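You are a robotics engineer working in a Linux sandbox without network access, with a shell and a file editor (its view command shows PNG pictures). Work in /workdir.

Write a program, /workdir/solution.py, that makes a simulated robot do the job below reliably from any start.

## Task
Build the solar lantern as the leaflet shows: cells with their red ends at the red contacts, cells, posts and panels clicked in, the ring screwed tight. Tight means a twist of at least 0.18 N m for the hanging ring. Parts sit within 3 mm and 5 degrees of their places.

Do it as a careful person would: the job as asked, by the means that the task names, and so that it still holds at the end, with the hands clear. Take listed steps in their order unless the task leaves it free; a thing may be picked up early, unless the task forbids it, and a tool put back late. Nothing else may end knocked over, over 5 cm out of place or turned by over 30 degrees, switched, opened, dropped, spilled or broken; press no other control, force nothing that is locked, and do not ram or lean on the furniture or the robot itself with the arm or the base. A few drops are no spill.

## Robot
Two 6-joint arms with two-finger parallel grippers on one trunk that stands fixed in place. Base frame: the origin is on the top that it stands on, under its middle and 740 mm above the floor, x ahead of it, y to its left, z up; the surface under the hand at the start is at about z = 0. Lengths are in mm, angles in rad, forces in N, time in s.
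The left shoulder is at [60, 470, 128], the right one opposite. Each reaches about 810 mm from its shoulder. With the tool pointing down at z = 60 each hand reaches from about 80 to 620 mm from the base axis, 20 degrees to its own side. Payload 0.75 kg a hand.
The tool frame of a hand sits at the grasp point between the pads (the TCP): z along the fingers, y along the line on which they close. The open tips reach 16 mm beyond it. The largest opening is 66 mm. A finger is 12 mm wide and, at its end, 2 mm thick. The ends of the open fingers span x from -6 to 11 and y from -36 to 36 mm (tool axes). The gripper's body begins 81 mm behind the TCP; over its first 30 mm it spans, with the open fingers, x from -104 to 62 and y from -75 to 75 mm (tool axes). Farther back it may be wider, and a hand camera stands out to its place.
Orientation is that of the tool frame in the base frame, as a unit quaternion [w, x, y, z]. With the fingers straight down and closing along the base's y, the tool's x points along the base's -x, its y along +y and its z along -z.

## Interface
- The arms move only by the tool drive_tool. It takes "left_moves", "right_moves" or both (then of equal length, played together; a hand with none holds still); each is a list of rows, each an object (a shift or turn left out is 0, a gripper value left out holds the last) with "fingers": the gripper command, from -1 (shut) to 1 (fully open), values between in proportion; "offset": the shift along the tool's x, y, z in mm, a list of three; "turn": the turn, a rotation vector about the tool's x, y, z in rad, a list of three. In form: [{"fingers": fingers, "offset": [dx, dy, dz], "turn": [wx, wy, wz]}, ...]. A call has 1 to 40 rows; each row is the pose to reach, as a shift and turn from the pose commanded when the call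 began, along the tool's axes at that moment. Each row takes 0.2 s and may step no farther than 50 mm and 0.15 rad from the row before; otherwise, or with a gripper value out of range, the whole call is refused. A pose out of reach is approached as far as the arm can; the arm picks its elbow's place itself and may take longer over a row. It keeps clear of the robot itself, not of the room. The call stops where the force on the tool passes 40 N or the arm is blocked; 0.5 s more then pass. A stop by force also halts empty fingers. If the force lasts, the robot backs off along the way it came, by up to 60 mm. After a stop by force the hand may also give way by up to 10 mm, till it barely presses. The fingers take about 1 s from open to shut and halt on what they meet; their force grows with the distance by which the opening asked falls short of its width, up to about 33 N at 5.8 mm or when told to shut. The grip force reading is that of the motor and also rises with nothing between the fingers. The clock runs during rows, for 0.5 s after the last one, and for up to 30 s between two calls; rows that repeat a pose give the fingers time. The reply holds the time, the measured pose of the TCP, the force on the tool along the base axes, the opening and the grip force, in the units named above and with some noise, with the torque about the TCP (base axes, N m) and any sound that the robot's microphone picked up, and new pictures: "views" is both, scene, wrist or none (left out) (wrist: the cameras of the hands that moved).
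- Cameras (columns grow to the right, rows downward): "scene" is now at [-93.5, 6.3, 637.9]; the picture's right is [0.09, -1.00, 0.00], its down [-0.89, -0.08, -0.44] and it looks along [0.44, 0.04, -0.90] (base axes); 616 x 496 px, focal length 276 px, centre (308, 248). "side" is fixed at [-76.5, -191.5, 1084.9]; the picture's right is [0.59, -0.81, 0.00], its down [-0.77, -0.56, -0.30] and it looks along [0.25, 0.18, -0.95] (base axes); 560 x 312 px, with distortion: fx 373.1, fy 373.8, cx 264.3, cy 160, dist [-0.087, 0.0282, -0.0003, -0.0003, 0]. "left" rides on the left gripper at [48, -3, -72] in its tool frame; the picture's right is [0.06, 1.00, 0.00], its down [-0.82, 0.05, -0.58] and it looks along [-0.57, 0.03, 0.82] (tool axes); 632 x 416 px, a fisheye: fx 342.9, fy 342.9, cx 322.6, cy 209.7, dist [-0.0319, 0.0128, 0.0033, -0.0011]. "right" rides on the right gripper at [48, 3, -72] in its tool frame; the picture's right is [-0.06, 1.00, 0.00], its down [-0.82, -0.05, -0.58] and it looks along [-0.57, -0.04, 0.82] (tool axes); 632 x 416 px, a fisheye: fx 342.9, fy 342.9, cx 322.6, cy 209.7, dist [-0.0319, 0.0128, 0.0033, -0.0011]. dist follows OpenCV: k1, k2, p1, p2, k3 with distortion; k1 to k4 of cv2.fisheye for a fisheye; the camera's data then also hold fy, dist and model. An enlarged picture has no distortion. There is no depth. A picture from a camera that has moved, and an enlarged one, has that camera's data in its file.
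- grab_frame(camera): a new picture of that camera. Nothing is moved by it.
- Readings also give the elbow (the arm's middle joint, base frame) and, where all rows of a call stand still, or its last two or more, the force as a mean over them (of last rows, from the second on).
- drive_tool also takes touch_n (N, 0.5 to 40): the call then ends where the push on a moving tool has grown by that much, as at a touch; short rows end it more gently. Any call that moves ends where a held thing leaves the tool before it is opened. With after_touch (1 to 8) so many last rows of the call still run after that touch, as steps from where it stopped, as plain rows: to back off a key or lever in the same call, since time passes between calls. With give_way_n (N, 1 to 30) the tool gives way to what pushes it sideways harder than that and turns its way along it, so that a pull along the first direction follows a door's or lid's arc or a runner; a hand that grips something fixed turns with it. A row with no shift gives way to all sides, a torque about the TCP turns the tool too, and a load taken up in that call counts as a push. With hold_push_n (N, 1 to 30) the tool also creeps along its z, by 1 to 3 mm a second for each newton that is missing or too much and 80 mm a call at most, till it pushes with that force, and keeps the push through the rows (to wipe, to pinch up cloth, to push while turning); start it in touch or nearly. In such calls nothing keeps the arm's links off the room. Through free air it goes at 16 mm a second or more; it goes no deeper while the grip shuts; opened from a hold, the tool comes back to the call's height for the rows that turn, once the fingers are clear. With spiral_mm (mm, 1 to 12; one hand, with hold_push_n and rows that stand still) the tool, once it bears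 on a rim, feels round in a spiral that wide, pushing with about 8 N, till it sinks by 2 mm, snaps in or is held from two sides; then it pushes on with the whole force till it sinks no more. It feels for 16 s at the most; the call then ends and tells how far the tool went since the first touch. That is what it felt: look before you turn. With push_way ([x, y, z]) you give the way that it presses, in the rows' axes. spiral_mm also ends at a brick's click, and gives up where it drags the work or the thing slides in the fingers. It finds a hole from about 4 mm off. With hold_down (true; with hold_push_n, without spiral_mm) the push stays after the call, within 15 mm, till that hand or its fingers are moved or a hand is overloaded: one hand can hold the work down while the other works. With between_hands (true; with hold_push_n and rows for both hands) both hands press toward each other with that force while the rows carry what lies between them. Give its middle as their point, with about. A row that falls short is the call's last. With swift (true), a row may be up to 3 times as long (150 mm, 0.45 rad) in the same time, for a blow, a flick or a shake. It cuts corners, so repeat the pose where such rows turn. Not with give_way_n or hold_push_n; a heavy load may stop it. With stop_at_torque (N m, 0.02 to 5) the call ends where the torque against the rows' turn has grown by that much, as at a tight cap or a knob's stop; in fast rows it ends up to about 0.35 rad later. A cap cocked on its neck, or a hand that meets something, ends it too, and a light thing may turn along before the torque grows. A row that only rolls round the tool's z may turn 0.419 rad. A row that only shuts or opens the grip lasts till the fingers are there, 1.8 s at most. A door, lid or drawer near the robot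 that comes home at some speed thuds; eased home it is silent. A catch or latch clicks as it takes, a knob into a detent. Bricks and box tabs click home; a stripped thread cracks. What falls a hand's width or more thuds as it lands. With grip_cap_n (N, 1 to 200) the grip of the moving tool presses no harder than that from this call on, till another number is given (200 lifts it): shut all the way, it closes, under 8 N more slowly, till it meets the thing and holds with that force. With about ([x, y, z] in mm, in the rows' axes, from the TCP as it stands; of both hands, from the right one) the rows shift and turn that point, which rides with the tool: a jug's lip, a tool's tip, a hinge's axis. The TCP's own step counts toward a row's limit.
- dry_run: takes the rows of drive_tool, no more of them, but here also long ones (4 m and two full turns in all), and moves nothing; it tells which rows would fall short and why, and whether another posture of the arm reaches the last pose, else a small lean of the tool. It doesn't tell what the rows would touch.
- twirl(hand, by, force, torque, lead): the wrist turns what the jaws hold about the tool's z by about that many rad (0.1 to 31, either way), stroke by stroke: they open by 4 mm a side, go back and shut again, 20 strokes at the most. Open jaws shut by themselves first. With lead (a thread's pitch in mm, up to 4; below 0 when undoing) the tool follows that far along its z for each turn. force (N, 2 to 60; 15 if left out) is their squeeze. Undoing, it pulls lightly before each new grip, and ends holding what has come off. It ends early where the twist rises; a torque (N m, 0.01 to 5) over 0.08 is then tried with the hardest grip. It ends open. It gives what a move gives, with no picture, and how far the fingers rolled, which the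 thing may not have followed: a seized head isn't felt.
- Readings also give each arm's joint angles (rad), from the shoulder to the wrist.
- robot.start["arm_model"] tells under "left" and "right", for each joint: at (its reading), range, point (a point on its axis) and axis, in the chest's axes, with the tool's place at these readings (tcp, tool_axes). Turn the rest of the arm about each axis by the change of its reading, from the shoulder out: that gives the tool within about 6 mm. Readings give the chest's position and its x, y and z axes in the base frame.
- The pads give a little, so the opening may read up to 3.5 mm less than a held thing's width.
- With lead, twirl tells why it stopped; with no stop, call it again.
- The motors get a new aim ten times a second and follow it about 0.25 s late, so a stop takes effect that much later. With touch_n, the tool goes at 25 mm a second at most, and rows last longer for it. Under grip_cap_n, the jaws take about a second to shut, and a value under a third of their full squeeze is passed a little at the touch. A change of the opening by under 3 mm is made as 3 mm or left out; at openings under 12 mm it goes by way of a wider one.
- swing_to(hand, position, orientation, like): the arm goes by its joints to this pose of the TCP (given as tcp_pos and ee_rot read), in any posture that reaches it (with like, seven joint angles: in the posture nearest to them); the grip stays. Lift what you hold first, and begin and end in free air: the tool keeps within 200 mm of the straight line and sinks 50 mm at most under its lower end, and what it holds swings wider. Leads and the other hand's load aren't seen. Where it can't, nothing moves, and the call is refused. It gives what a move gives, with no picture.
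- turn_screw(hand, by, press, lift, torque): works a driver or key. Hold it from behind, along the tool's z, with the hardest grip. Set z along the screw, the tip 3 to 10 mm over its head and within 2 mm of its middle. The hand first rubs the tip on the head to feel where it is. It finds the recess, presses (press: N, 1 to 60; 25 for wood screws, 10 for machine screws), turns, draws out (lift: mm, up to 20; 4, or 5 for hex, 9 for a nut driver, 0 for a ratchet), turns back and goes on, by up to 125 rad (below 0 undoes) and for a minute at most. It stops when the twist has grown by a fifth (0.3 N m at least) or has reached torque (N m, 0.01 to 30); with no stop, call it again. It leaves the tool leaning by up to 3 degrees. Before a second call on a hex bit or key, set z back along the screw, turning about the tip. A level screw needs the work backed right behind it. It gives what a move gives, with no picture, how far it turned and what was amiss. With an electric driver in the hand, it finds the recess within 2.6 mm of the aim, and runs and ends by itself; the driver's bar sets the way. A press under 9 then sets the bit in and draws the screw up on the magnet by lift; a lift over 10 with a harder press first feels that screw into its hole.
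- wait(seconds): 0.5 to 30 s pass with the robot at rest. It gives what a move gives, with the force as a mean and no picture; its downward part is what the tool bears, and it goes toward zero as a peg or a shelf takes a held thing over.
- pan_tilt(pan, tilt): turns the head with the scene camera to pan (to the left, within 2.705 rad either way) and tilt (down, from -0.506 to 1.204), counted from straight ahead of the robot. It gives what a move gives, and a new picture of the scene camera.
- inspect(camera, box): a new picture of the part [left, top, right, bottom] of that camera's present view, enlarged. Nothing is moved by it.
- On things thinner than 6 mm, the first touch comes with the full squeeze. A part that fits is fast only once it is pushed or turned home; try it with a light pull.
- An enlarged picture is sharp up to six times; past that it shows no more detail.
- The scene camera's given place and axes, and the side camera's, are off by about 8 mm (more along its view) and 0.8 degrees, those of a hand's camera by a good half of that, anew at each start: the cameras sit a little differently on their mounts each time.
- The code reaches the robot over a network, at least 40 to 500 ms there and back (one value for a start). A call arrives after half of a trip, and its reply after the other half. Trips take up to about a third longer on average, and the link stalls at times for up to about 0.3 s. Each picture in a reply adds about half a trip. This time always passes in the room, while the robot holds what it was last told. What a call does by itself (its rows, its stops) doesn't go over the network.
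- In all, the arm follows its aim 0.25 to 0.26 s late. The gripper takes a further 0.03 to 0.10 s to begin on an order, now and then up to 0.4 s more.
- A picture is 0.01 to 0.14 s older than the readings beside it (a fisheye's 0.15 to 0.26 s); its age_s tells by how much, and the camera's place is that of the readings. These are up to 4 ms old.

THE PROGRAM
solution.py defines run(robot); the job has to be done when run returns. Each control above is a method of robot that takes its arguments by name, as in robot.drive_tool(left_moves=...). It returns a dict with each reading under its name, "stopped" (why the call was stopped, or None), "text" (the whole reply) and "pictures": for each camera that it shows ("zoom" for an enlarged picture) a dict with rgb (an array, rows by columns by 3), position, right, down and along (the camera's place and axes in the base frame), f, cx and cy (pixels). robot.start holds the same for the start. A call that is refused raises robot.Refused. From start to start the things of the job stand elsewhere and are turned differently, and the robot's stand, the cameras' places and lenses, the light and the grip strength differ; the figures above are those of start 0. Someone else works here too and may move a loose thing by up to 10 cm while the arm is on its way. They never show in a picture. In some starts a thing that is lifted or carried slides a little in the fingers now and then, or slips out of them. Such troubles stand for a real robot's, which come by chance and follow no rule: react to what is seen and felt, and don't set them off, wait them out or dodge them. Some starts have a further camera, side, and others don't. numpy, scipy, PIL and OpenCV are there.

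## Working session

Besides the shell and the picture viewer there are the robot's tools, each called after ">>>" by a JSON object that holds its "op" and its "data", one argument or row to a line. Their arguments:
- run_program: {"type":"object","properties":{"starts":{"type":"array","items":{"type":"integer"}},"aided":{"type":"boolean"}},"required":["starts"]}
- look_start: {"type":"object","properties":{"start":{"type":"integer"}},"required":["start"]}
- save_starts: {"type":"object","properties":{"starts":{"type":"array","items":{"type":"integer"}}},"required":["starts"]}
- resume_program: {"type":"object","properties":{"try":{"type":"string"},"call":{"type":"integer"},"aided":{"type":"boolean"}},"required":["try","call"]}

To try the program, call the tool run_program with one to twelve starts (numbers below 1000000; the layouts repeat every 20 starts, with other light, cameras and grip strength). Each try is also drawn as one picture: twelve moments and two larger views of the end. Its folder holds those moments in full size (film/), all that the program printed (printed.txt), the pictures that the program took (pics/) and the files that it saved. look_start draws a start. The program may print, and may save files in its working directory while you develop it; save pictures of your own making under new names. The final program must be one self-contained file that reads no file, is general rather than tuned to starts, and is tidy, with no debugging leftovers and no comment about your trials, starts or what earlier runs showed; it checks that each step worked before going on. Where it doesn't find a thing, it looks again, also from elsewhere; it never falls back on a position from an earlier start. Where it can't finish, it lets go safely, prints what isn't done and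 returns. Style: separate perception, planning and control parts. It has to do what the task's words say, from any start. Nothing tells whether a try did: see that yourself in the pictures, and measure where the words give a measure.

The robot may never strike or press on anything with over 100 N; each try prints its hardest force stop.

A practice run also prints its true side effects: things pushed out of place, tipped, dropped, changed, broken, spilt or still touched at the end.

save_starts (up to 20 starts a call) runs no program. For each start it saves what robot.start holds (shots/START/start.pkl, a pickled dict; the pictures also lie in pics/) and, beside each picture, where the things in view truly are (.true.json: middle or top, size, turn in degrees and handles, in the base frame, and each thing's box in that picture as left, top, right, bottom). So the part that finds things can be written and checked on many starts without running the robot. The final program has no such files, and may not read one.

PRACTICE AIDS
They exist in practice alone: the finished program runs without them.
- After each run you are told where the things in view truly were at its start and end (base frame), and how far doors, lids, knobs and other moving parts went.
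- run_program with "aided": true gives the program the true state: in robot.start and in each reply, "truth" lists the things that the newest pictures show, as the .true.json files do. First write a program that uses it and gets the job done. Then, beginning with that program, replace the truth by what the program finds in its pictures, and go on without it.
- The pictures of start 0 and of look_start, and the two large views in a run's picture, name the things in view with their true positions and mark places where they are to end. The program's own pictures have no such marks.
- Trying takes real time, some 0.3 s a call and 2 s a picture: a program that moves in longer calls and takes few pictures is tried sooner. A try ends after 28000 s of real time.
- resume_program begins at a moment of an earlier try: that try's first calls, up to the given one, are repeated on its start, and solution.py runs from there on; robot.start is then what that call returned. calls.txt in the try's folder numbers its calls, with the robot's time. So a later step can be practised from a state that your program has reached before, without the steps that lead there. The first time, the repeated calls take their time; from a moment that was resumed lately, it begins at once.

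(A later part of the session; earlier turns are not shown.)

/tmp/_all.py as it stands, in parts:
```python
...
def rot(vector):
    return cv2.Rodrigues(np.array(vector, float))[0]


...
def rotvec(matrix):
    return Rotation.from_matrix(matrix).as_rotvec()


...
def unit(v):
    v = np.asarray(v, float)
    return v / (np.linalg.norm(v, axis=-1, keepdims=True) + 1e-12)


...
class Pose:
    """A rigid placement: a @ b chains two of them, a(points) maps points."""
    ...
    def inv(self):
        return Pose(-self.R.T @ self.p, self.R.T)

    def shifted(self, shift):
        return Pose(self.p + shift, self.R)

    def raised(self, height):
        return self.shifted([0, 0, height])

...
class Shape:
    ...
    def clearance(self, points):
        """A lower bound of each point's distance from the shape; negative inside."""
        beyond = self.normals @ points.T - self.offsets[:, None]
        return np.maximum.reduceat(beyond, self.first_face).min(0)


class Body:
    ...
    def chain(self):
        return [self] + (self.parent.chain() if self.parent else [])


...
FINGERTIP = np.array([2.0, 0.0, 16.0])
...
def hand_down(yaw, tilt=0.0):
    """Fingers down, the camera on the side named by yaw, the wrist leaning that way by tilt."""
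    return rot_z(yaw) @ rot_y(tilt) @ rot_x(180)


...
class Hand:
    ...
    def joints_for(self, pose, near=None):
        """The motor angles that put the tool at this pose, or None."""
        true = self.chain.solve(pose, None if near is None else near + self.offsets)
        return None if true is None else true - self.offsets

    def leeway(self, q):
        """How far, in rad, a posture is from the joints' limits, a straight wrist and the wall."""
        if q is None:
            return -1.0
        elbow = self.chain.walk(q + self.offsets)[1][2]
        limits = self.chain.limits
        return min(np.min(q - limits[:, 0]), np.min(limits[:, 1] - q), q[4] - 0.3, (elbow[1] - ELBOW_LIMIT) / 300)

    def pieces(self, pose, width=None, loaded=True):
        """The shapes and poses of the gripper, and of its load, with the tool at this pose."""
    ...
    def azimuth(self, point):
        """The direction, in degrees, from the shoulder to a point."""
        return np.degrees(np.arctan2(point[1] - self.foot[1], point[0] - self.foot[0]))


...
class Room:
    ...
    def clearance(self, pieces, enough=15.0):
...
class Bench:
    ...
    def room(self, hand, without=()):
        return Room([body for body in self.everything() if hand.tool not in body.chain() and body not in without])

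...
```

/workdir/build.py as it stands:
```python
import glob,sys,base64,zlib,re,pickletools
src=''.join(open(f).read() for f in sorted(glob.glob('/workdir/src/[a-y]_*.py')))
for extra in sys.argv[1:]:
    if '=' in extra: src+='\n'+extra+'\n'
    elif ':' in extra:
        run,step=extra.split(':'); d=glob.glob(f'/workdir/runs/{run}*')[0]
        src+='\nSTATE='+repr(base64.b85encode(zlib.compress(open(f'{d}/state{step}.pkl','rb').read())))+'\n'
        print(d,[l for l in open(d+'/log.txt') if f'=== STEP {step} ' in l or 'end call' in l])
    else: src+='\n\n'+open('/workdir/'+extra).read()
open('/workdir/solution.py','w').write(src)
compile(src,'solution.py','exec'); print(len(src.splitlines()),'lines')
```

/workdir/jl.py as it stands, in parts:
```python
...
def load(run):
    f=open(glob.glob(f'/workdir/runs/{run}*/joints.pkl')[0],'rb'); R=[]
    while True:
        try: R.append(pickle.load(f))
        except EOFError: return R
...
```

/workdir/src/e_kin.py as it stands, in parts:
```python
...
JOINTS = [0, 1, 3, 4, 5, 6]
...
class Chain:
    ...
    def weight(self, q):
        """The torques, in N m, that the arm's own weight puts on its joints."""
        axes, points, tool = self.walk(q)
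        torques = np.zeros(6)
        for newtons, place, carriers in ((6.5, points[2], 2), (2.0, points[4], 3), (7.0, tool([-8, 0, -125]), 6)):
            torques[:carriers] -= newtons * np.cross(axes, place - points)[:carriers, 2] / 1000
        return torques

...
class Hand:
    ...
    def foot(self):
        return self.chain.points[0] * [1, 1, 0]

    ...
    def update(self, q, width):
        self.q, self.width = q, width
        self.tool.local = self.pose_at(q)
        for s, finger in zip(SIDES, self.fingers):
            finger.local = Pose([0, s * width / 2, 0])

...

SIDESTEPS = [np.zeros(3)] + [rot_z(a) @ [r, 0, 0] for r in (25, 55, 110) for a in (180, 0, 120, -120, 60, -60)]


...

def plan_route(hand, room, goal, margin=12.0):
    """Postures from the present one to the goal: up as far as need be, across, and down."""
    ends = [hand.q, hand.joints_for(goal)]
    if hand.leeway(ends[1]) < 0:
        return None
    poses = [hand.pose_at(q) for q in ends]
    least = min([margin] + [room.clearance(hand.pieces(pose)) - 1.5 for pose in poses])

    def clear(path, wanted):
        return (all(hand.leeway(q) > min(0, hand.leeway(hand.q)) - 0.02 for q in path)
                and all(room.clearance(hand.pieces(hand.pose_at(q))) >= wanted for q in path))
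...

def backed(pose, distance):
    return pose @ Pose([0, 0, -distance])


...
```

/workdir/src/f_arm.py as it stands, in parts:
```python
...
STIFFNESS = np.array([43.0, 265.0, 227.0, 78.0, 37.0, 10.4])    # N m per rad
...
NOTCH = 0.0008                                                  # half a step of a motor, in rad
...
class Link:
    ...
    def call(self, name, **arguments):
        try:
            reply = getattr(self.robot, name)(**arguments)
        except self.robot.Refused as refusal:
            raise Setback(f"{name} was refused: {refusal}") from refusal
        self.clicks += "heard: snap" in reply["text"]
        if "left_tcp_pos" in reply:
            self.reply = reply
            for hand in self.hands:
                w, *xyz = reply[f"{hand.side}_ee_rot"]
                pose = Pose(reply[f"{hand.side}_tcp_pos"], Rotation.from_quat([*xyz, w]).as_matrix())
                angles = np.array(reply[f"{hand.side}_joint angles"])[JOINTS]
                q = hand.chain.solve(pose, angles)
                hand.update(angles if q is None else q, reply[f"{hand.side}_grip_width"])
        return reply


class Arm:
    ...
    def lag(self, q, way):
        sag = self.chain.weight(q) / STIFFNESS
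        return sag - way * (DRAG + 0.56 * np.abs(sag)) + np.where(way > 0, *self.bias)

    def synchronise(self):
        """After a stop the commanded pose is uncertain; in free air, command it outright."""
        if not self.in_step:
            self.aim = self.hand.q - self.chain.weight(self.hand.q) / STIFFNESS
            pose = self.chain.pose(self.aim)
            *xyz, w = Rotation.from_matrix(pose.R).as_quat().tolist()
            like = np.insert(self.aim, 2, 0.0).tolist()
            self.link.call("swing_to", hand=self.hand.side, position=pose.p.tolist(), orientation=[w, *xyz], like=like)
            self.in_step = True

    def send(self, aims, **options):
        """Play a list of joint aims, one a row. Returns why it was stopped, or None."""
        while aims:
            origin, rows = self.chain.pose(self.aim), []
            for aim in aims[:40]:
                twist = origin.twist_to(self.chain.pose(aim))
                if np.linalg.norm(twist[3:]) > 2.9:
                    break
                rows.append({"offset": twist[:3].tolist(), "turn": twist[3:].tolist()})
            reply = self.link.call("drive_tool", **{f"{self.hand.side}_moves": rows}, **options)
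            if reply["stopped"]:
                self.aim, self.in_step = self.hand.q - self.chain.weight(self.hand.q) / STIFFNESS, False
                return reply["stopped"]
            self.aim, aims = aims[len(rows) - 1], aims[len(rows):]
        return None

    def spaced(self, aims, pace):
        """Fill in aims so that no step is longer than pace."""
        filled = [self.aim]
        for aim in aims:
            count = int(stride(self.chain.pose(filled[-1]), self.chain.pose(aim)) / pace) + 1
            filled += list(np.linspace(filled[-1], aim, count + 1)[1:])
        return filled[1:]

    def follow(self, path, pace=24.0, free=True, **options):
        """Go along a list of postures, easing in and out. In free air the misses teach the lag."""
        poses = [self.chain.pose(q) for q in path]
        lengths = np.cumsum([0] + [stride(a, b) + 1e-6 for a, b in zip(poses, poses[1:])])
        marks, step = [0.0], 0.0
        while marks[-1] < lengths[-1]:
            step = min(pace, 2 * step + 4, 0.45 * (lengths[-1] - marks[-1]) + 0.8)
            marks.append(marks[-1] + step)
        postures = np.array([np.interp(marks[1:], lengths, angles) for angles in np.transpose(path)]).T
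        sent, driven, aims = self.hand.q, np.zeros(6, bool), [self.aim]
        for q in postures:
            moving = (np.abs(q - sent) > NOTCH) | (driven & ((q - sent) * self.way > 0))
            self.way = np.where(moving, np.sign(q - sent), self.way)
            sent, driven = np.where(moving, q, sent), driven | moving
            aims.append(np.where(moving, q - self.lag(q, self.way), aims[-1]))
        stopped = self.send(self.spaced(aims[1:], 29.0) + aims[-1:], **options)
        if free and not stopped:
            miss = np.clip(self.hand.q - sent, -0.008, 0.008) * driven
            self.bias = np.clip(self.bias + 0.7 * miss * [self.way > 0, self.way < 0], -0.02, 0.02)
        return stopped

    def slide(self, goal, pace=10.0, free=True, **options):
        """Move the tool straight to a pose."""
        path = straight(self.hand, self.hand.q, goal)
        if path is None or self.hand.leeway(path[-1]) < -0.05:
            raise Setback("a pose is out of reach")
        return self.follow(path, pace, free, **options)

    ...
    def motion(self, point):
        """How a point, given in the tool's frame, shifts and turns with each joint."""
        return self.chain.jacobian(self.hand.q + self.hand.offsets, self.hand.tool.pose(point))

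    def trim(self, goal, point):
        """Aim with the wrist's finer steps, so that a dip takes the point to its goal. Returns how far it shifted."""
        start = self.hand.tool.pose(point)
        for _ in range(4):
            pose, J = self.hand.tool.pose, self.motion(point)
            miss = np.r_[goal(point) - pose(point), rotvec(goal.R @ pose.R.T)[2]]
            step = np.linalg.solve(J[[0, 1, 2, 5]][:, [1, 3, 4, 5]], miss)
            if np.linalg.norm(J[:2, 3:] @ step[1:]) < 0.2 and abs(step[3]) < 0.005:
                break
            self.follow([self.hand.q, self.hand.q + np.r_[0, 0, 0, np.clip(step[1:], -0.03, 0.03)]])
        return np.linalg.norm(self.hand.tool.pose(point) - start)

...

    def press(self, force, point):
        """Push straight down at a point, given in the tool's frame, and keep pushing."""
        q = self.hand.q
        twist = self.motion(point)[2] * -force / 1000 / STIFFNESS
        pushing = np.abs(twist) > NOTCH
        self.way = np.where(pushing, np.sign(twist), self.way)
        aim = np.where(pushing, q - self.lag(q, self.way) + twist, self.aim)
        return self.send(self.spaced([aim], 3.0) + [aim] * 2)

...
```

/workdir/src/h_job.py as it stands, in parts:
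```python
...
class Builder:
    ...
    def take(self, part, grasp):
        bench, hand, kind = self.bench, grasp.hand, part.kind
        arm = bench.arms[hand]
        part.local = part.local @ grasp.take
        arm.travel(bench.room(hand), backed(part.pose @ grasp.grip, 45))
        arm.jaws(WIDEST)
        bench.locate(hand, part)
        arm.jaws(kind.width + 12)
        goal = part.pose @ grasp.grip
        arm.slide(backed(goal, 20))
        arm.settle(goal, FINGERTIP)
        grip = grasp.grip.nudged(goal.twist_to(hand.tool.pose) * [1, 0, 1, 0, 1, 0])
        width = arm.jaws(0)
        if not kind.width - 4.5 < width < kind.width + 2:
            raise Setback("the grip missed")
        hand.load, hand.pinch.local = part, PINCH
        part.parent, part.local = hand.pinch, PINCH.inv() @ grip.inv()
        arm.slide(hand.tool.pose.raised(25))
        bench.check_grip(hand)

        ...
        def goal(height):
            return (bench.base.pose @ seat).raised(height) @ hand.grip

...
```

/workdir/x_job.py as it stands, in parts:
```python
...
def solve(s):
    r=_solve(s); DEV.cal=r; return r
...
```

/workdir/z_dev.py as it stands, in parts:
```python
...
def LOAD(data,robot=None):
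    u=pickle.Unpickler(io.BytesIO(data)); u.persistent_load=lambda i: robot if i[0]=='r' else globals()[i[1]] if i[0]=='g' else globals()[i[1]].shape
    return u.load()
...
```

```bash
cd /workdir && python3 - <<'EOF'
s=open('src/f_arm.py').read()
old=s[s.index("                w, *xyz = reply"):s.index("                hand.update(angles if")]
s=s.replace(old,'''                angles = np.array(reply[f"{hand.side}_joint angles"])[JOINTS]
                q = hand.chain.solve(Pose(reply[f"{hand.side}_tcp_pos"], hand.chain.pose(angles).R), angles)
''')
s=s.replace('''        sent, driven, aims = self.hand.q, np.zeros(6, bool), [self.aim]
''','''        sent, driven, aims = self.hand.q, np.zeros(6, bool), [self.neutral()]
''')
s=s.replace("self.bias + 0.7 * miss","self.bias + 0.35 * miss")
s=s.replace('''    def synchronise(self):''','''    def neutral(self):
        """The aim at which friction alone holds each joint where it is."""
        return self.hand.q - self.lag(self.hand.q, np.zeros(6)) if False else self.hand.q - self.chain.weight(self.hand.q) / STIFFNESS - self.bias.mean(0)

    def synchronise(self):''').replace("self.hand.q - self.lag(self.hand.q, np.zeros(6)) if False else ","")
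s=s.replace("            self.aim = self.hand.q - self.chain.weight(self.hand.q) / STIFFNESS\n","            self.aim = self.neutral()\n")
s=s.replace("self.aim, self.in_step = self.hand.q - self.chain.weight(self.hand.q) / STIFFNESS, False","self.aim, self.in_step = self.neutral(), False")
s=s.replace('''        aim = self.hand.q - self.chain.weight(self.hand.q) / STIFFNESS
        self.send(self.spaced([aim], 6.0))''','''        self.send(self.spaced([self.neutral()], 6.0))''')
i=s.index('    def trim'); j=s.index('    def press')
s=s[:i]+'''    def nudge(self, step):
        """One short move of some joints."""
        q, moving = self.hand.q + step, np.abs(step) > NOTCH / 2
        self.way = np.where(moving, np.sign(step), self.way)
        aim = np.where(moving, q - self.lag(q, self.way), self.neutral())
        return self.send(self.spaced([aim], 8.0) + [aim])

    def trim(self, goal, point, tolerance=0.25):
        """Aim with the wrist's finer steps, so that a dip takes the point to its goal. Returns how far it shifted."""
        start = self.hand.tool.pose(point)
        for attempt in range(10):
            pose, J = self.hand.tool.pose, self.motion(point)
            miss = np.r_[goal(point) - pose(point), rotvec(goal.R @ pose.R.T)[2]]
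            step = np.linalg.solve(J[[0, 1, 2, 5]][:, [1, 3, 4, 5]], miss)[1:]
            needed = np.abs(step) * [*np.linalg.norm(J[:2, 3:5], axis=0), 45] > tolerance + 0.04 * attempt
            if not needed.any():
                break
            self.nudge(np.r_[0, 0, 0, np.clip(step * needed, -0.03, 0.03)])
        return np.linalg.norm(self.hand.tool.pose(point) - start)

    def dip(self, depth, point):
        """Lower a point by the shoulder alone, which takes it along a path that can be foreseen."""
        return self.nudge(-np.eye(6)[1] * depth / self.motion(point)[2, 1])

'''+s[j:]
s=s.replace("q - self.lag(q, self.way) + twist, self.aim)","q - self.lag(q, self.way) + twist, self.neutral())")
open('src/f_arm.py','w').write(s)

s=open('src/e_kin.py').read()
s=s.replace('''def backed(pose''','''def way_out(hand, part):
    """The shift along its length that frees a low part from under the rim of the arm's foot."""
    skin = part.pose(part.shape.skin)
    overlap = FOOT_RIM - np.linalg.norm(skin[:, :2] - hand.foot[:2], axis=1).min()
    along = unit(part.pose.R[:, 0] * [1, 1, 0])
    return along * np.sign(along @ (part.centre - hand.foot)) * max(overlap, 0) * (skin[:, 2].max() < 35)


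def backed(pose''').replace("\nSIDESTEPS","\nFOOT_RIM = 126.0\nSIDESTEPS")
open('src/e_kin.py','w').write(s)
s=open('src/h_job.py').read()
s=s.replace('''        arm.slide(hand.tool.pose.raised(25))
''','''        shift = way_out(hand, part)
        if shift.any():
            arm.slide(hand.tool.pose.raised(2))
            arm.slide(hand.tool.pose.shifted(shift))
        arm.slide(hand.tool.pose.raised(25))
''')
open('src/h_job.py','w').write(s)
EOF
python3 build.py z_dev.py x_job.py STOP=15
```

```text
1778 lines
```

>>> {"op": "run_program", "data": {
  "starts": [3,6],
  "aided": true
}}

```text
start 3: the program ran to its end; ended at 288 s after 176 calls; force stops 0; side effects: none; picture: runs/018_start3/film.png
truly, at the start (base frame, mm): lantern base middle [207.0, 27.0, 80.0], turned -92.0 degrees; lantern deck middle [105.0, -210.0, 22.0], turned -90.0 degrees; led column middle [255.0, -330.0, 36.0], turned -90.0 degrees; mirror cone middle [195.0, -330.0, 15.0], turned -90.0 degrees; wide frosted pane middle [208.0, 331.0, 50.0], turned -91.0 degrees; narrow frosted pane middle [207.0, 221.0, 50.0], turned -91.0 degrees; wide frosted pane middle [268.0, 330.0, 50.0], turned -91.0 degrees; narrow frosted pane middle [267.0, 220.0, 50.0], turned -91.0 degrees; lantern roof middle [230.0, -210.0, 20.0], turned -90.0 degrees; red seal middle [130.0, -330.0, 12.0], turned -90.0 degrees; lantern cell middle [47.0, 333.0, 20.0], turned -91.0 degrees; lantern cell middle [45.0, 223.0, 20.0], turned -91.0 degrees; corner post middle [127.0, 352.0, 55.0], turned -91.0 degrees; corner post middle [126.0, 302.0, 55.0], turned -91.0 degrees; corner post middle [126.0, 252.0, 55.0], turned -91.0 degrees; corner post middle [125.0, 202.0, 55.0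], turned -91.0 degrees
truly, at the end (base frame, mm): lantern base middle [208.0, 27.0, 80.0], turned -92.0 degrees; lantern deck middle [105.0, -210.0, 22.0], turned -90.0 degrees; led column middle [255.0, -330.0, 36.0], turned -90.0 degrees; mirror cone middle [195.0, -330.0, 15.0], turned -90.0 degrees; wide frosted pane middle [208.0, 327.0, 49.0], turned -90.0 degrees; narrow frosted pane middle [208.0, 217.0, 50.0], turned -90.0 degrees; wide frosted pane middle [268.0, 328.0, 49.0], turned -90.0 degrees; narrow frosted pane middle [268.0, 218.0, 50.0], turned -90.0 degrees; lantern roof middle [230.0, -210.0, 20.0], turned -90.0 degrees; red seal middle [130.0, -330.0, 12.0], turned -90.0 degrees; lantern cell middle [188.0, 28.0, 15.0], turned -92.0 degrees; lantern cell middle [230.0, 26.0, 16.0], turned -92.0 degrees; corner post middle [126.0, 347.0, 55.0], turned -90.0 degrees; corner post middle [126.0, 297.0, 55.0], turned -90.0 degrees; corner post middle [126.0, 247.0, 55.0], turned -90.0 degrees; corner post middle [127.0, 197.0, 55.0], turned -90.0 degrees
step 2 there is no free route

start 6: the program ran to its end; ended at 354 s after 185 calls; force stops 0; side effects: none; picture: runs/018_start6/film.png
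truly, at the start (base frame, mm): lantern base middle [217.0, 59.0, 80.0], turned -81.0 degrees; lantern deck middle [105.0, -210.0, 22.0], turned -90.0 degrees; led column middle [255.0, -330.0, 36.0], turned -90.0 degrees; mirror cone middle [195.0, -330.0, 15.0], turned -90.0 degrees; wide frosted pane middle [204.0, 338.0, 50.0], turned -90.0 degrees; narrow frosted pane middle [203.0, 228.0, 50.0], turned -90.0 degrees; wide frosted pane middle [264.0, 338.0, 50.0], turned -90.0 degrees; narrow frosted pane middle [263.0, 228.0, 50.0], turned -90.0 degrees; lantern roof middle [230.0, -210.0, 20.0], turned -90.0 degrees; red seal middle [130.0, -330.0, 12.0], turned -90.0 degrees; lantern cell middle [42.0, 338.0, 20.0], turned -90.0 degrees; lantern cell middle [42.0, 228.0, 20.0], turned -90.0 degrees; corner post middle [122.0, 358.0, 55.0], turned -90.0 degrees; corner post middle [122.0, 308.0, 55.0], turned -90.0 degrees; corner post middle [122.0, 258.0, 55.0], turned -90.0 degrees; corner post middle [122.0, 208.0, 55.0], turned -90.0 degrees
truly, at the end (base frame, mm): lantern base middle [217.0, 59.0, 80.0], turned -81.0 degrees; lantern deck middle [105.0, -210.0, 22.0], turned -90.0 degrees; led column middle [255.0, -330.0, 36.0], turned -90.0 degrees; mirror cone middle [195.0, -330.0, 15.0], turned -90.0 degrees; wide frosted pane middle [204.0, 333.0, 49.0], turned -89.0 degrees; narrow frosted pane middle [206.0, 223.0, 50.0], turned -89.0 degrees; wide frosted pane middle [264.0, 334.0, 49.0], turned -89.0 degrees; narrow frosted pane middle [266.0, 224.0, 49.0], turned -89.0 degrees; lantern roof middle [230.0, -210.0, 20.0], turned -90.0 degrees; red seal middle [130.0, -330.0, 12.0], turned -90.0 degrees; lantern cell middle [197.0,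 56.0, 16.0], turned -81.0 degrees; lantern cell middle [239.0, 63.0, 15.0], turned -81.0 degrees; corner post middle [121.0, 351.0, 55.0], turned -89.0 degrees; corner post middle [122.0, 301.0, 55.0], turned -89.0 degrees; corner post middle [124.0, 251.0, 55.0], turned -89.0 degrees; corner post middle [125.0, 201.0, 55.0], turned -89.0 degrees
step 2 there is no free route
```

```bash
cd /workdir && sed -n '/> insert/,$p' runs/018_start6/log.txt | cut -c1-190 | sed 's/; scene.*//; s/  */ /g'
```

```text
[100 220s] > insert left (0.0,21.0,15.0 y0.0 l4.0)
[101 229s] < travel Room (241.9,74.9,50.1 y100.9 l156.7) miss [ 0.56 1. -1.11][0.24 0.07 0.11] F[-0.3 -2.1 2.5] w16.6 load(-1.0,21.7,36.8 y0.1 l4.0)
[104 230s] refine [55, 56] base 0.67/1593, cell 0.70/187 ; base 0.2 -0.1 0.5 |-0.1 0.1 0.0; pinch 0.1 0.0 -0.3 |-0.0 0.3 0.0
[105 234s] < slide (242.0,74.4,43.4 y101.0 l156.5) miss [-0.12 0.53 -0.02][ 0.17 -0.3 -0.12] F[1.5 0.4 2.6] w16.6 load(-0.6,21.0,30.9 y-0.1 l3.7)
[108 235s] refine [57, 58] base 0.69/1663, cell 0.75/173 ; base -0.0 0.2 0.6 |-0.1 0.1 -0.0; pinch -0.0 -0.0 0.1 |0.0 -0.1 0.1
[110 239s] < trim (242.2,74.6,40.5 y101.0 l156.6) 1.27 point miss [ 0.37 -0.43 2.7 ] F[ 1. -1.2 -1.8] w16.6 load(0.5,21.3,30.7 y-0.1 l3.5)
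[113 241s] refine [59, 60] base 0.68/1631, cell 0.67/158 ; base 0.1 -0.2 0.6 |-0.1 0.1 0.0; pinch -0.0 0.0 -0.1 |-0.0 0.1 -0.1
[123 255s] < trim (242.0,74.5,40.5 y101.0 l156.5) 1.05 point miss [ 0.79 -1.05 3.58] F[ 0.9 -2.5 -1.6] w16.6 load(1.1,21.6,31.6 y-0.6 l3.2)
[126 257s] refine [61, 62] base 0.68/1632, cell 0.71/167 ; base -0.1 0.1 0.4 |-0.1 0.1 -0.0; pinch 0.0 -0.0 0.0 |0.0 0.0 0.0
[129 262s] < trim (242.1,74.6,40.2 y101.0 l156.5) 0.77 point miss [ 0.23 -0.58 4.14] F[-0.2 0.6 -2.3] w16.6 load(0.6,21.1,32.1 y0.0 l3.7)
[130 264s] < dip 9.14 F[0.2 1.1 2.7] w16.6 load(-0.5,20.3,24.1 y-0.0 l4.2)
[131 266s] < slide (242.1,74.6,24.2 y101.0 l156.5) miss [ 0.13 -0.4 4.24][-0.45 0. -0.05] F[-2. 2.4 9.3] w16.6 load(0.5,21.0,16.4 y-0.1 l4.1)
[134 267s] refine [63, 64] base 0.71/1606, cell 0.70/136 ; base 0.2 -0.0 0.7 |-0.1 0.2 -0.1; pinch 0.0 0.0 -0.2 |0.0 -1.2 0.1
[135 270s] < press 6 F[ 1.1 -0.9 8.3] w16.6 load(0.1,21.3,16.4 y-0.1 l4.5)
[136 272s] < press 10 F[ 2.3 -2.5 11.5] w16.6 load(-0.1,21.3,16.4 y-0.2 l4.4)
[137 274s] < press 14 F[ 1.4 -3.9 11.7] w16.6 load(-0.3,21.3,16.4 y-0.1 l4.5)
[138 276s] < press 18 F[ 3.2 -5.4 16.8] w16.6 load(-0.6,21.3,16.0 y-0.1 l4.6)
[139 278s] CALL drive_tool None ['heard: snap']
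[139 278s] < press 22 F[ 4.5 -7.5 18.5] w16.6 load(-1.0,21.3,14.8 y-0.1 l4.8)
[140 281s] < relax F[ 1.5 -1.4 0.1] w16.6 load(-0.8,21.0,14.7 y-0.0 l4.9)
[140 281s] > release left (0.0,21.0,15.0 y0.0 l4.0)
[141 282s] < jaws 20.50 20.80 F[-0.1 -0.7 -0.9] w20.8 load(0.1,19.9,15.1 y-0.2 l4.9)
[142 285s] < slide (241.7,90.3,63.7 y101.1 l156.0) miss [-0.36 -0.2 0.45][-0.17 -0.03 -0.51] F[ 3.6 -6.6 -2.8] w20.8
[143 287s] < jaws 43 42.60 F[-0.9 2.7 -0.7] w42.6
[146 288s] refine [65, 66] base 0.81/2112, cell 0.76/161 ; base -1.1 -0.0 -0.3 |0.1 -0.1 -0.1; cell 0.2 0.0 -1.2 |-0.4 -0.7 -0.5
[146 288s] truth: cell [ 4.26 -1.59 -0.87] y-0.7
[146 288s] === STEP 1 call 146 real 172
[146 288s] > install cell (0.0,-21.0,15.0 y0.0 l0.0)
[146 288s] > take cell Grasp
[147 296s] < travel Room (44.9,302.0,73.3 y90.7 l158.0) miss [-0.17 0.54 0.59][ 0.36 -0.07 0.19] F[ 0.2 -2.1 2.9] w42.6
[148 298s] < jaws 66.00 65.60 F[ 0.5 -1. 2.8] w65.6
[150 299s] refine [67] cell 0.99/334 ; cell -0.4 0.3 0.5 |-0.3 -0.1 0.3
[151 301s] < jaws 30 29.80 F[-0.5 -2. 1.8] w29.8
[152 304s] < slide (47.2,311.6,50.7 y90.9 l158.1) miss [0.35 0.25 0.84][ 0.08 0.17 -0.15] F[-0.9 -0.5 2.8] w29.8
[153 306s] < slide (48.4,319.0,32.1 y90.9 l158.1) miss [ 0.01 0.01 -0.07][ 0.16 -0.09 -0.08] F[ 0.5 -1.5 3.8] w29.8
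[154 307s] < jaws 0 16.60 F[ 0.6 -1.7 4.3] w16.6
[155 308s] < slide (48.4,319.2,33.9 y90.8 l157.8) miss [-0.24 1.62 -0.02][ 0.29 -0.02 -0.04] F[ 1.5 0.7 -4.7] w16.6
[156 311s] < slide (47.9,295.4,33.8 y90.8 l157.5) miss [-0.59 6.69 0.02][ 1.23 0.12 -0.08] F[-1.1 12.1 3.6] w16.6
[157 313s] < slide (47.3,302.1,58.9 y90.7 l156.3) miss [-0.45 -0.5 0.51][-0.06 0.38 -0.17] F[-0.3 1.3 -6.3] w16.6
[159 315s] refine [68] cell 0.99/295 ; pinch -0.6 0.2 0.5 |0.7 0.7 0.2
[159 315s] > insert left (0.0,-21.0,15.0 y0.0 l0.0)
[160 322s] < travel Room (204.3,37.0,50.3 y99.0 l157.4) miss [-0.2 -0.27 1.28][ 0.03 -0.17 0.24] F[ 3.6 -14. -3. ] w16.6 load(0.2,-21.3,39.3 y0.2 l0.2)
[163 324s] refine [69, 70] base 0.65/1026, cell 0.88/263 ; base 0.7 0.1 -0.1 |-0.0 0.2 0.1; pinch 0.2 -0.0 -0.2 |0.0 0.0 0.2
[164 327s] < slide (204.6,36.2,42.6 y99.4 l157.4) miss [-0.12 0.09 -0.14][ 0.07 0.11 -0.03] F[ 0.3 -0.8 1.9] w16.6 load(-0.2,-21.1,30.9 y-0.0 l0.1)
[167 328s] refine [71, 72] base 0.68/1053, cell 0.95/272 ; base 0.0 0.1 0.2 |0.0 0.3 -0.0; pinch -0.0 0.0 0.0 |-0.0 -0.2 0.1
[168 331s] < trim (204.6,36.1,39.8 y99.5 l157.0) 1.13 point miss [ 0.23 -0.21 1.34] F[-0.9 1.2 -2.2] w16.6 load(0.2,-20.8,29.3 y-0.1 l0.4)
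[171 333s] refine [73, 74] base 0.69/1064, cell 0.95/271 ; base -0.2 -0.0 0.1 |0.1 0.3 -0.0; pinch 0.0 0.0 -0.1 |-0.0 -0.2 0.1
[171 333s] < trim (204.5,36.2,39.6 y99.6 l156.8) 0.00 point miss [ 0.35 -0.53 1.68] F[-0.7 2. -1.3] w16.6 load(0.5,-20.7,29.7 y-0.2 l0.7)
[172 336s] < dip 6.68 F[-1.1 2.3 1.3] w16.6 load(-0.3,-21.1,23.9 y-0.2 l0.3)
[173 338s] < slide (204.5,36.2,23.6 y99.6 l156.8) miss [ 0.17 -0.06 7.16][-0.43 -0.02 -0.09] F[ 0.7 -1.9 11.6] w16.6 load(0.2,-20.8,19.0 y-0.1 l0.4)
[176 339s] refine [75, 76] base 0.68/982, cell 0.87/222 ; base -0.0 0.0 0.1 |-0.0 0.2 -0.0; pinch -0.2 -0.0 0.4 |0.0 0.8 0.1
[177 342s] < press 6 F[ 1.6 -3.2 7.8] w16.6 load(0.3,-20.9,16.4 y-0.1 l0.6)
[178 344s] CALL drive_tool None ['heard: snap']
[178 344s] < press 10 F[-0.5 0.6 15.8] w16.6 load(0.4,-21.0,14.5 y-0.2 l0.5)
[179 346s] < relax F[-0.9 0.6 -3.5] w16.6 load(0.5,-21.0,14.3 y-0.2 l0.5)
[179 346s] > release left (0.0,-21.0,15.0 y0.0 l0.0)
[180 347s] < jaws 20.50 20.80 F[ 2. -10.7 -1. ] w20.8 load(1.3,-19.8,13.9 y-0.2 l0.1)
[181 350s] < slide (207.7,20.2,63.1 y99.5 l157.6) miss [ 1.11 -0.09 0.74][-0.15 -0.09 0.2 ] F[-4. 13.1 -0.6] w20.8
[182 352s] < jaws 43 42.60 F[ 0.5 -1.7 -0.7] w42.6
[185 353s] refine [77, 78] base 0.71/1500, cell 0.96/208, cell 0.85/127 ; base -0.1 0.2 -0.3 |-0.2 0.1 0.0; cell 0.3 0.1 -0.6 |0.6 0.4 -0.3
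[185 353s] truth: cell [ 4.67 -1.91 -1.41] y-0.5
[185 353s] === STEP 2 call 185 real 212
[185 353s] > install deck (0.0,0.0,23.0 y0.0 l0.0)
[185 353s] ! travel there is no free route
[185 353s] ! install there is no free route
[185 353s] end call 185 real 213
```

```bash
cd /workdir && cat > t_route.py <<'EOF'
exec(open('/workdir/dev.py').read())
job,calls=LOAD(open('runs/018_start6/state2.pkl','rb').read())
b=job.bench; h=b.link.hands[0]; room=b.room(h); P=h.tool.pose; print(h.q,h.width)
for dz in range(0,200,15):
    p=P.raised(dz); print(dz,round(h.leeway(h.joints_for(p,h.q)),2),[round(float(room.clearance([x])),1) for x in h.pieces(p)],'back',round(h.leeway(h.joints_for(backed(P,dz),h.q)),2),round(room.clearance(h.pieces(backed(P,dz))),1))
place = h.foot * [0, 0.9, 0] + [340, 0, 240]
g=Pose(place, hand_down(h.azimuth(place) + 180)); print(h.joints_for(g),room.clearance(h.pieces(g)))
EOF
python3 t_route.py; python3 - <<'EOF'
import json,glob
for st in range(20):
    T=json.load(open(glob.glob(f'/workdir/shots/{st}/pics/*scene.true.json')[0])); T=T['things'] if isinstance(T,dict) else T
    print(st,[max((x['centre'][:2] for x in T if n in x['name']),key=lambda c:c[1],default=None) for n in('cell','post')],end='; ')
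EOF
```

```text
[ 1.28  0.77  0.97 -0.1   1.81 -0.11] 42.6
0 0.39 [15.0, 14.6, 15.0, 14.6] back 0.39 14.6
15 0.35 [15.0, 15.0, 15.0, 14.5] back 0.33 15.0
30 0.31 [15.0, 15.0, 15.0, 11.9] back 0.26 14.4
45 0.26 [15.0, 15.0, 15.0, 14.8] back 0.18 15.0
60 0.21 [15.0, 15.0, 15.0, 12.1] back 0.09 15.0
75 0.16 [15.0, 15.0, 15.0, 15.0] back -1.0 15.0
90 0.1 [15.0, 15.0, 15.0, 15.0] back -1.0 15.0
105 0.04 [15.0, 15.0, 15.0, 12.9] back -1.0 15.0
120 -0.04 [15.0, 15.0, 15.0, 15.0] back -1.0 15.0
135 -0.16 [15.0, 15.0, 15.0, 15.0] back -1.0 15.0
150 -1.0 [15.0, 15.0, 15.0, 15.0] back -1.0 15.0
165 -1.0 [15.0, 15.0, 15.0, 15.0] back -1.0 15.0
180 -1.0 [15.0, 15.0, 15.0, 15.0] back -1.0 15.0
195 -1.0 [15.0, 15.0, 15.0, 15.0] back -1.0 15.0
[ 0.17 -0.25  1.8  -0.03  1.62  0.02] 15.0
0 [[52.0, 330.0], [131.0, 351.0]]; 1 [[39.0, 328.0], [118.0, 351.0]]; 2 [[33.0, 335.0], [113.0, 356.0]]; 3 [[47.0, 333.0], [127.0, 352.0]]; 4 [[49.0, 332.0], [129.0, 355.0]]; 5 [[58.0, 341.0], [139.0, 359.0]]; 6 [[42.0, 338.0], [122.0, 358.0]]; 7 [[45.0, 333.0], [124.0, 357.0]]; 8 [[63.0, 339.0], [143.0, 361.0]]; 9 [[50.0, 327.0], [129.0, 352.0]]; 10 [[62.0, 338.0], [142.0, 358.0]]; 11 [[62.0, 325.0], [140.0, 350.0]]; 12 [[36.0, 336.0], [116.0, 357.0]]; 13 [[47.0, 327.0], [126.0, 351.0]]; 14 [[34.0, 338.0], [114.0, 359.0]]; 15 [[44.0, 342.0], [125.0, 360.0]]; 16 [[39.0, 330.0], [119.0, 351.0]]; 17 [[40.0, 328.0], [118.0, 353.0]]; 18 [[42.0, 343.0], [123.0, 360.0]]; 19 [[48.0, 329.0], [127.0, 352.0]]; 
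```

```bash
cd /workdir && python3 - <<'EOF'
s=open('src/e_kin.py').read()
s=s.replace('''def plan_route(hand, room, goal, margin=12.0):
    """Postures from the present one to the goal: up as far as need be, across, and down."""
''','''def plan_route(hand, room, goal):
    """Postures from the present one to the goal, with as wide a berth as can be had; None if there are none."""
    return next(filter(None, (route_over(hand, room, goal, margin) for margin in (12.0, 7.0, 4.0))), None)


def route_over(hand, room, goal, margin):
    """Up as far as need be, across, and down."""
''')
s=s.replace("FOOT_RIM = 126.0","FOOT_RIM = 118.0")
i=s.index('def way_out'); j=s.index('def backed')
s=s[:i]+'''def way_out(hand, part):
    """The tool's poses that lift a part. One that lies under the rim of the arm's foot is tipped up and drawn out first."""
    tool, skin = hand.tool.pose, part.pose(part.shape.skin)
    reach = np.linalg.norm(skin[:, :2] - hand.foot[:2], axis=1)
    if reach.min() > FOOT_RIM or skin[:, 2].max() > 35:
        return [tool.raised(25)]
    along = unit(part.pose.R[:, 0] * [1, 1, 0])
    along *= np.sign(along @ (part.centre - hand.foot))
    heel = Pose(skin[reach.argmin()])
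    turn = np.cross(along, [0, 0, 1]) * 8 / (along @ (tool(FINGERTIP) - heel.p))
    tipped = (heel @ Pose(R=rot(turn)) @ heel.inv() @ tool).raised(2)
    drawn = tipped.shifted(along * (FOOT_RIM - reach.min() + 2))
    return [tipped, drawn, Pose(drawn.p, tool.R).raised(20)]


'''+s[j:]
open('src/e_kin.py','w').write(s)
s=open('src/h_job.py').read()
i=s.index("        shift = way_out"); j=s.index("        bench.check_grip")
s=s[:i]+'''        for pose in way_out(hand, part):
            arm.slide(pose)
'''+s[j:]
open('src/h_job.py','w').write(s)
EOF
python3 build.py z_dev.py x_job.py STOP=15 018_start6:1
```

```text
/workdir/runs/018_start6 ['[146 288s] === STEP 1 call 146 real 172\n', '[185 353s] end call 185 real 213\n']
1789 lines
```

>>> {"op": "resume_program", "data": {
  "try": "018_start6",
  "call": 146,
  "aided": true
}}

```text
start 6: the program ran to its end; ended at 1385 s after 685 calls; force stops 0; side effects: none; picture: runs/019_start6/film.png
truly, at the start (base frame, mm): lantern base middle [217.0, 59.0, 80.0], turned -81.0 degrees; lantern deck middle [105.0, -210.0, 22.0], turned -90.0 degrees; led column middle [255.0, -330.0, 36.0], turned -90.0 degrees; mirror cone middle [195.0, -330.0, 15.0], turned -90.0 degrees; wide frosted pane middle [204.0, 338.0, 50.0], turned -90.0 degrees; narrow frosted pane middle [203.0, 228.0, 50.0], turned -90.0 degrees; wide frosted pane middle [264.0, 338.0, 50.0], turned -90.0 degrees; narrow frosted pane middle [263.0, 228.0, 50.0], turned -90.0 degrees; lantern roof middle [230.0, -210.0, 20.0], turned -90.0 degrees; red seal middle [130.0, -330.0, 12.0], turned -90.0 degrees; lantern cell middle [42.0, 338.0, 20.0], turned -90.0 degrees; lantern cell middle [42.0, 228.0, 20.0], turned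 -90.0 degrees; corner post middle [122.0, 358.0, 55.0], turned -90.0 degrees; corner post middle [122.0, 308.0, 55.0], turned -90.0 degrees; corner post middle [122.0, 258.0, 55.0], turned -90.0 degrees; corner post middle [122.0, 208.0, 55.0], turned -90.0 degrees
truly, at the end (base frame, mm): lantern base middle [217.0, 59.0, 80.0], turned -81.0 degrees; lantern deck middle [218.0, 59.0, 38.0], turned 100.0 degrees; led column middle [218.0, 59.0, 80.0], turned 145.0 degrees; mirror cone middle [218.0, 59.0, 115.0], turned 42.0 degrees; wide frosted pane middle [183.0, 52.0, 82.0], turned -80.0 degrees; narrow frosted pane middle [210.0, 104.0, 82.0], turned 10.0 degrees; wide frosted pane middle [254.0, 65.0, 82.0], turned -80.0 degrees; narrow frosted pane middle [226.0, 14.0, 82.0], turned 10.0 degrees; lantern roof middle [218.0, 59.0, 131.0], turned -80.0 degrees; red seal middle [218.0, 59.0, 146.0], turned 163.0 degrees; lantern cell middle [197.0, 56.0, 16.0], turned -81.0 degrees; lantern cell middle [239.0, 62.0, 15.0], turned -81.0 degrees; corner post middle [175.0, 98.0, 78.0], turned -82.0 degrees; corner post middle [245.0, 110.0, 78.0], turned -79.0 degrees; corner post middle [190.0, 7.0, 78.0], turned -80.0 degrees; corner post middle [262.0, 20.0, 78.0], turned -80.0 degrees
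```

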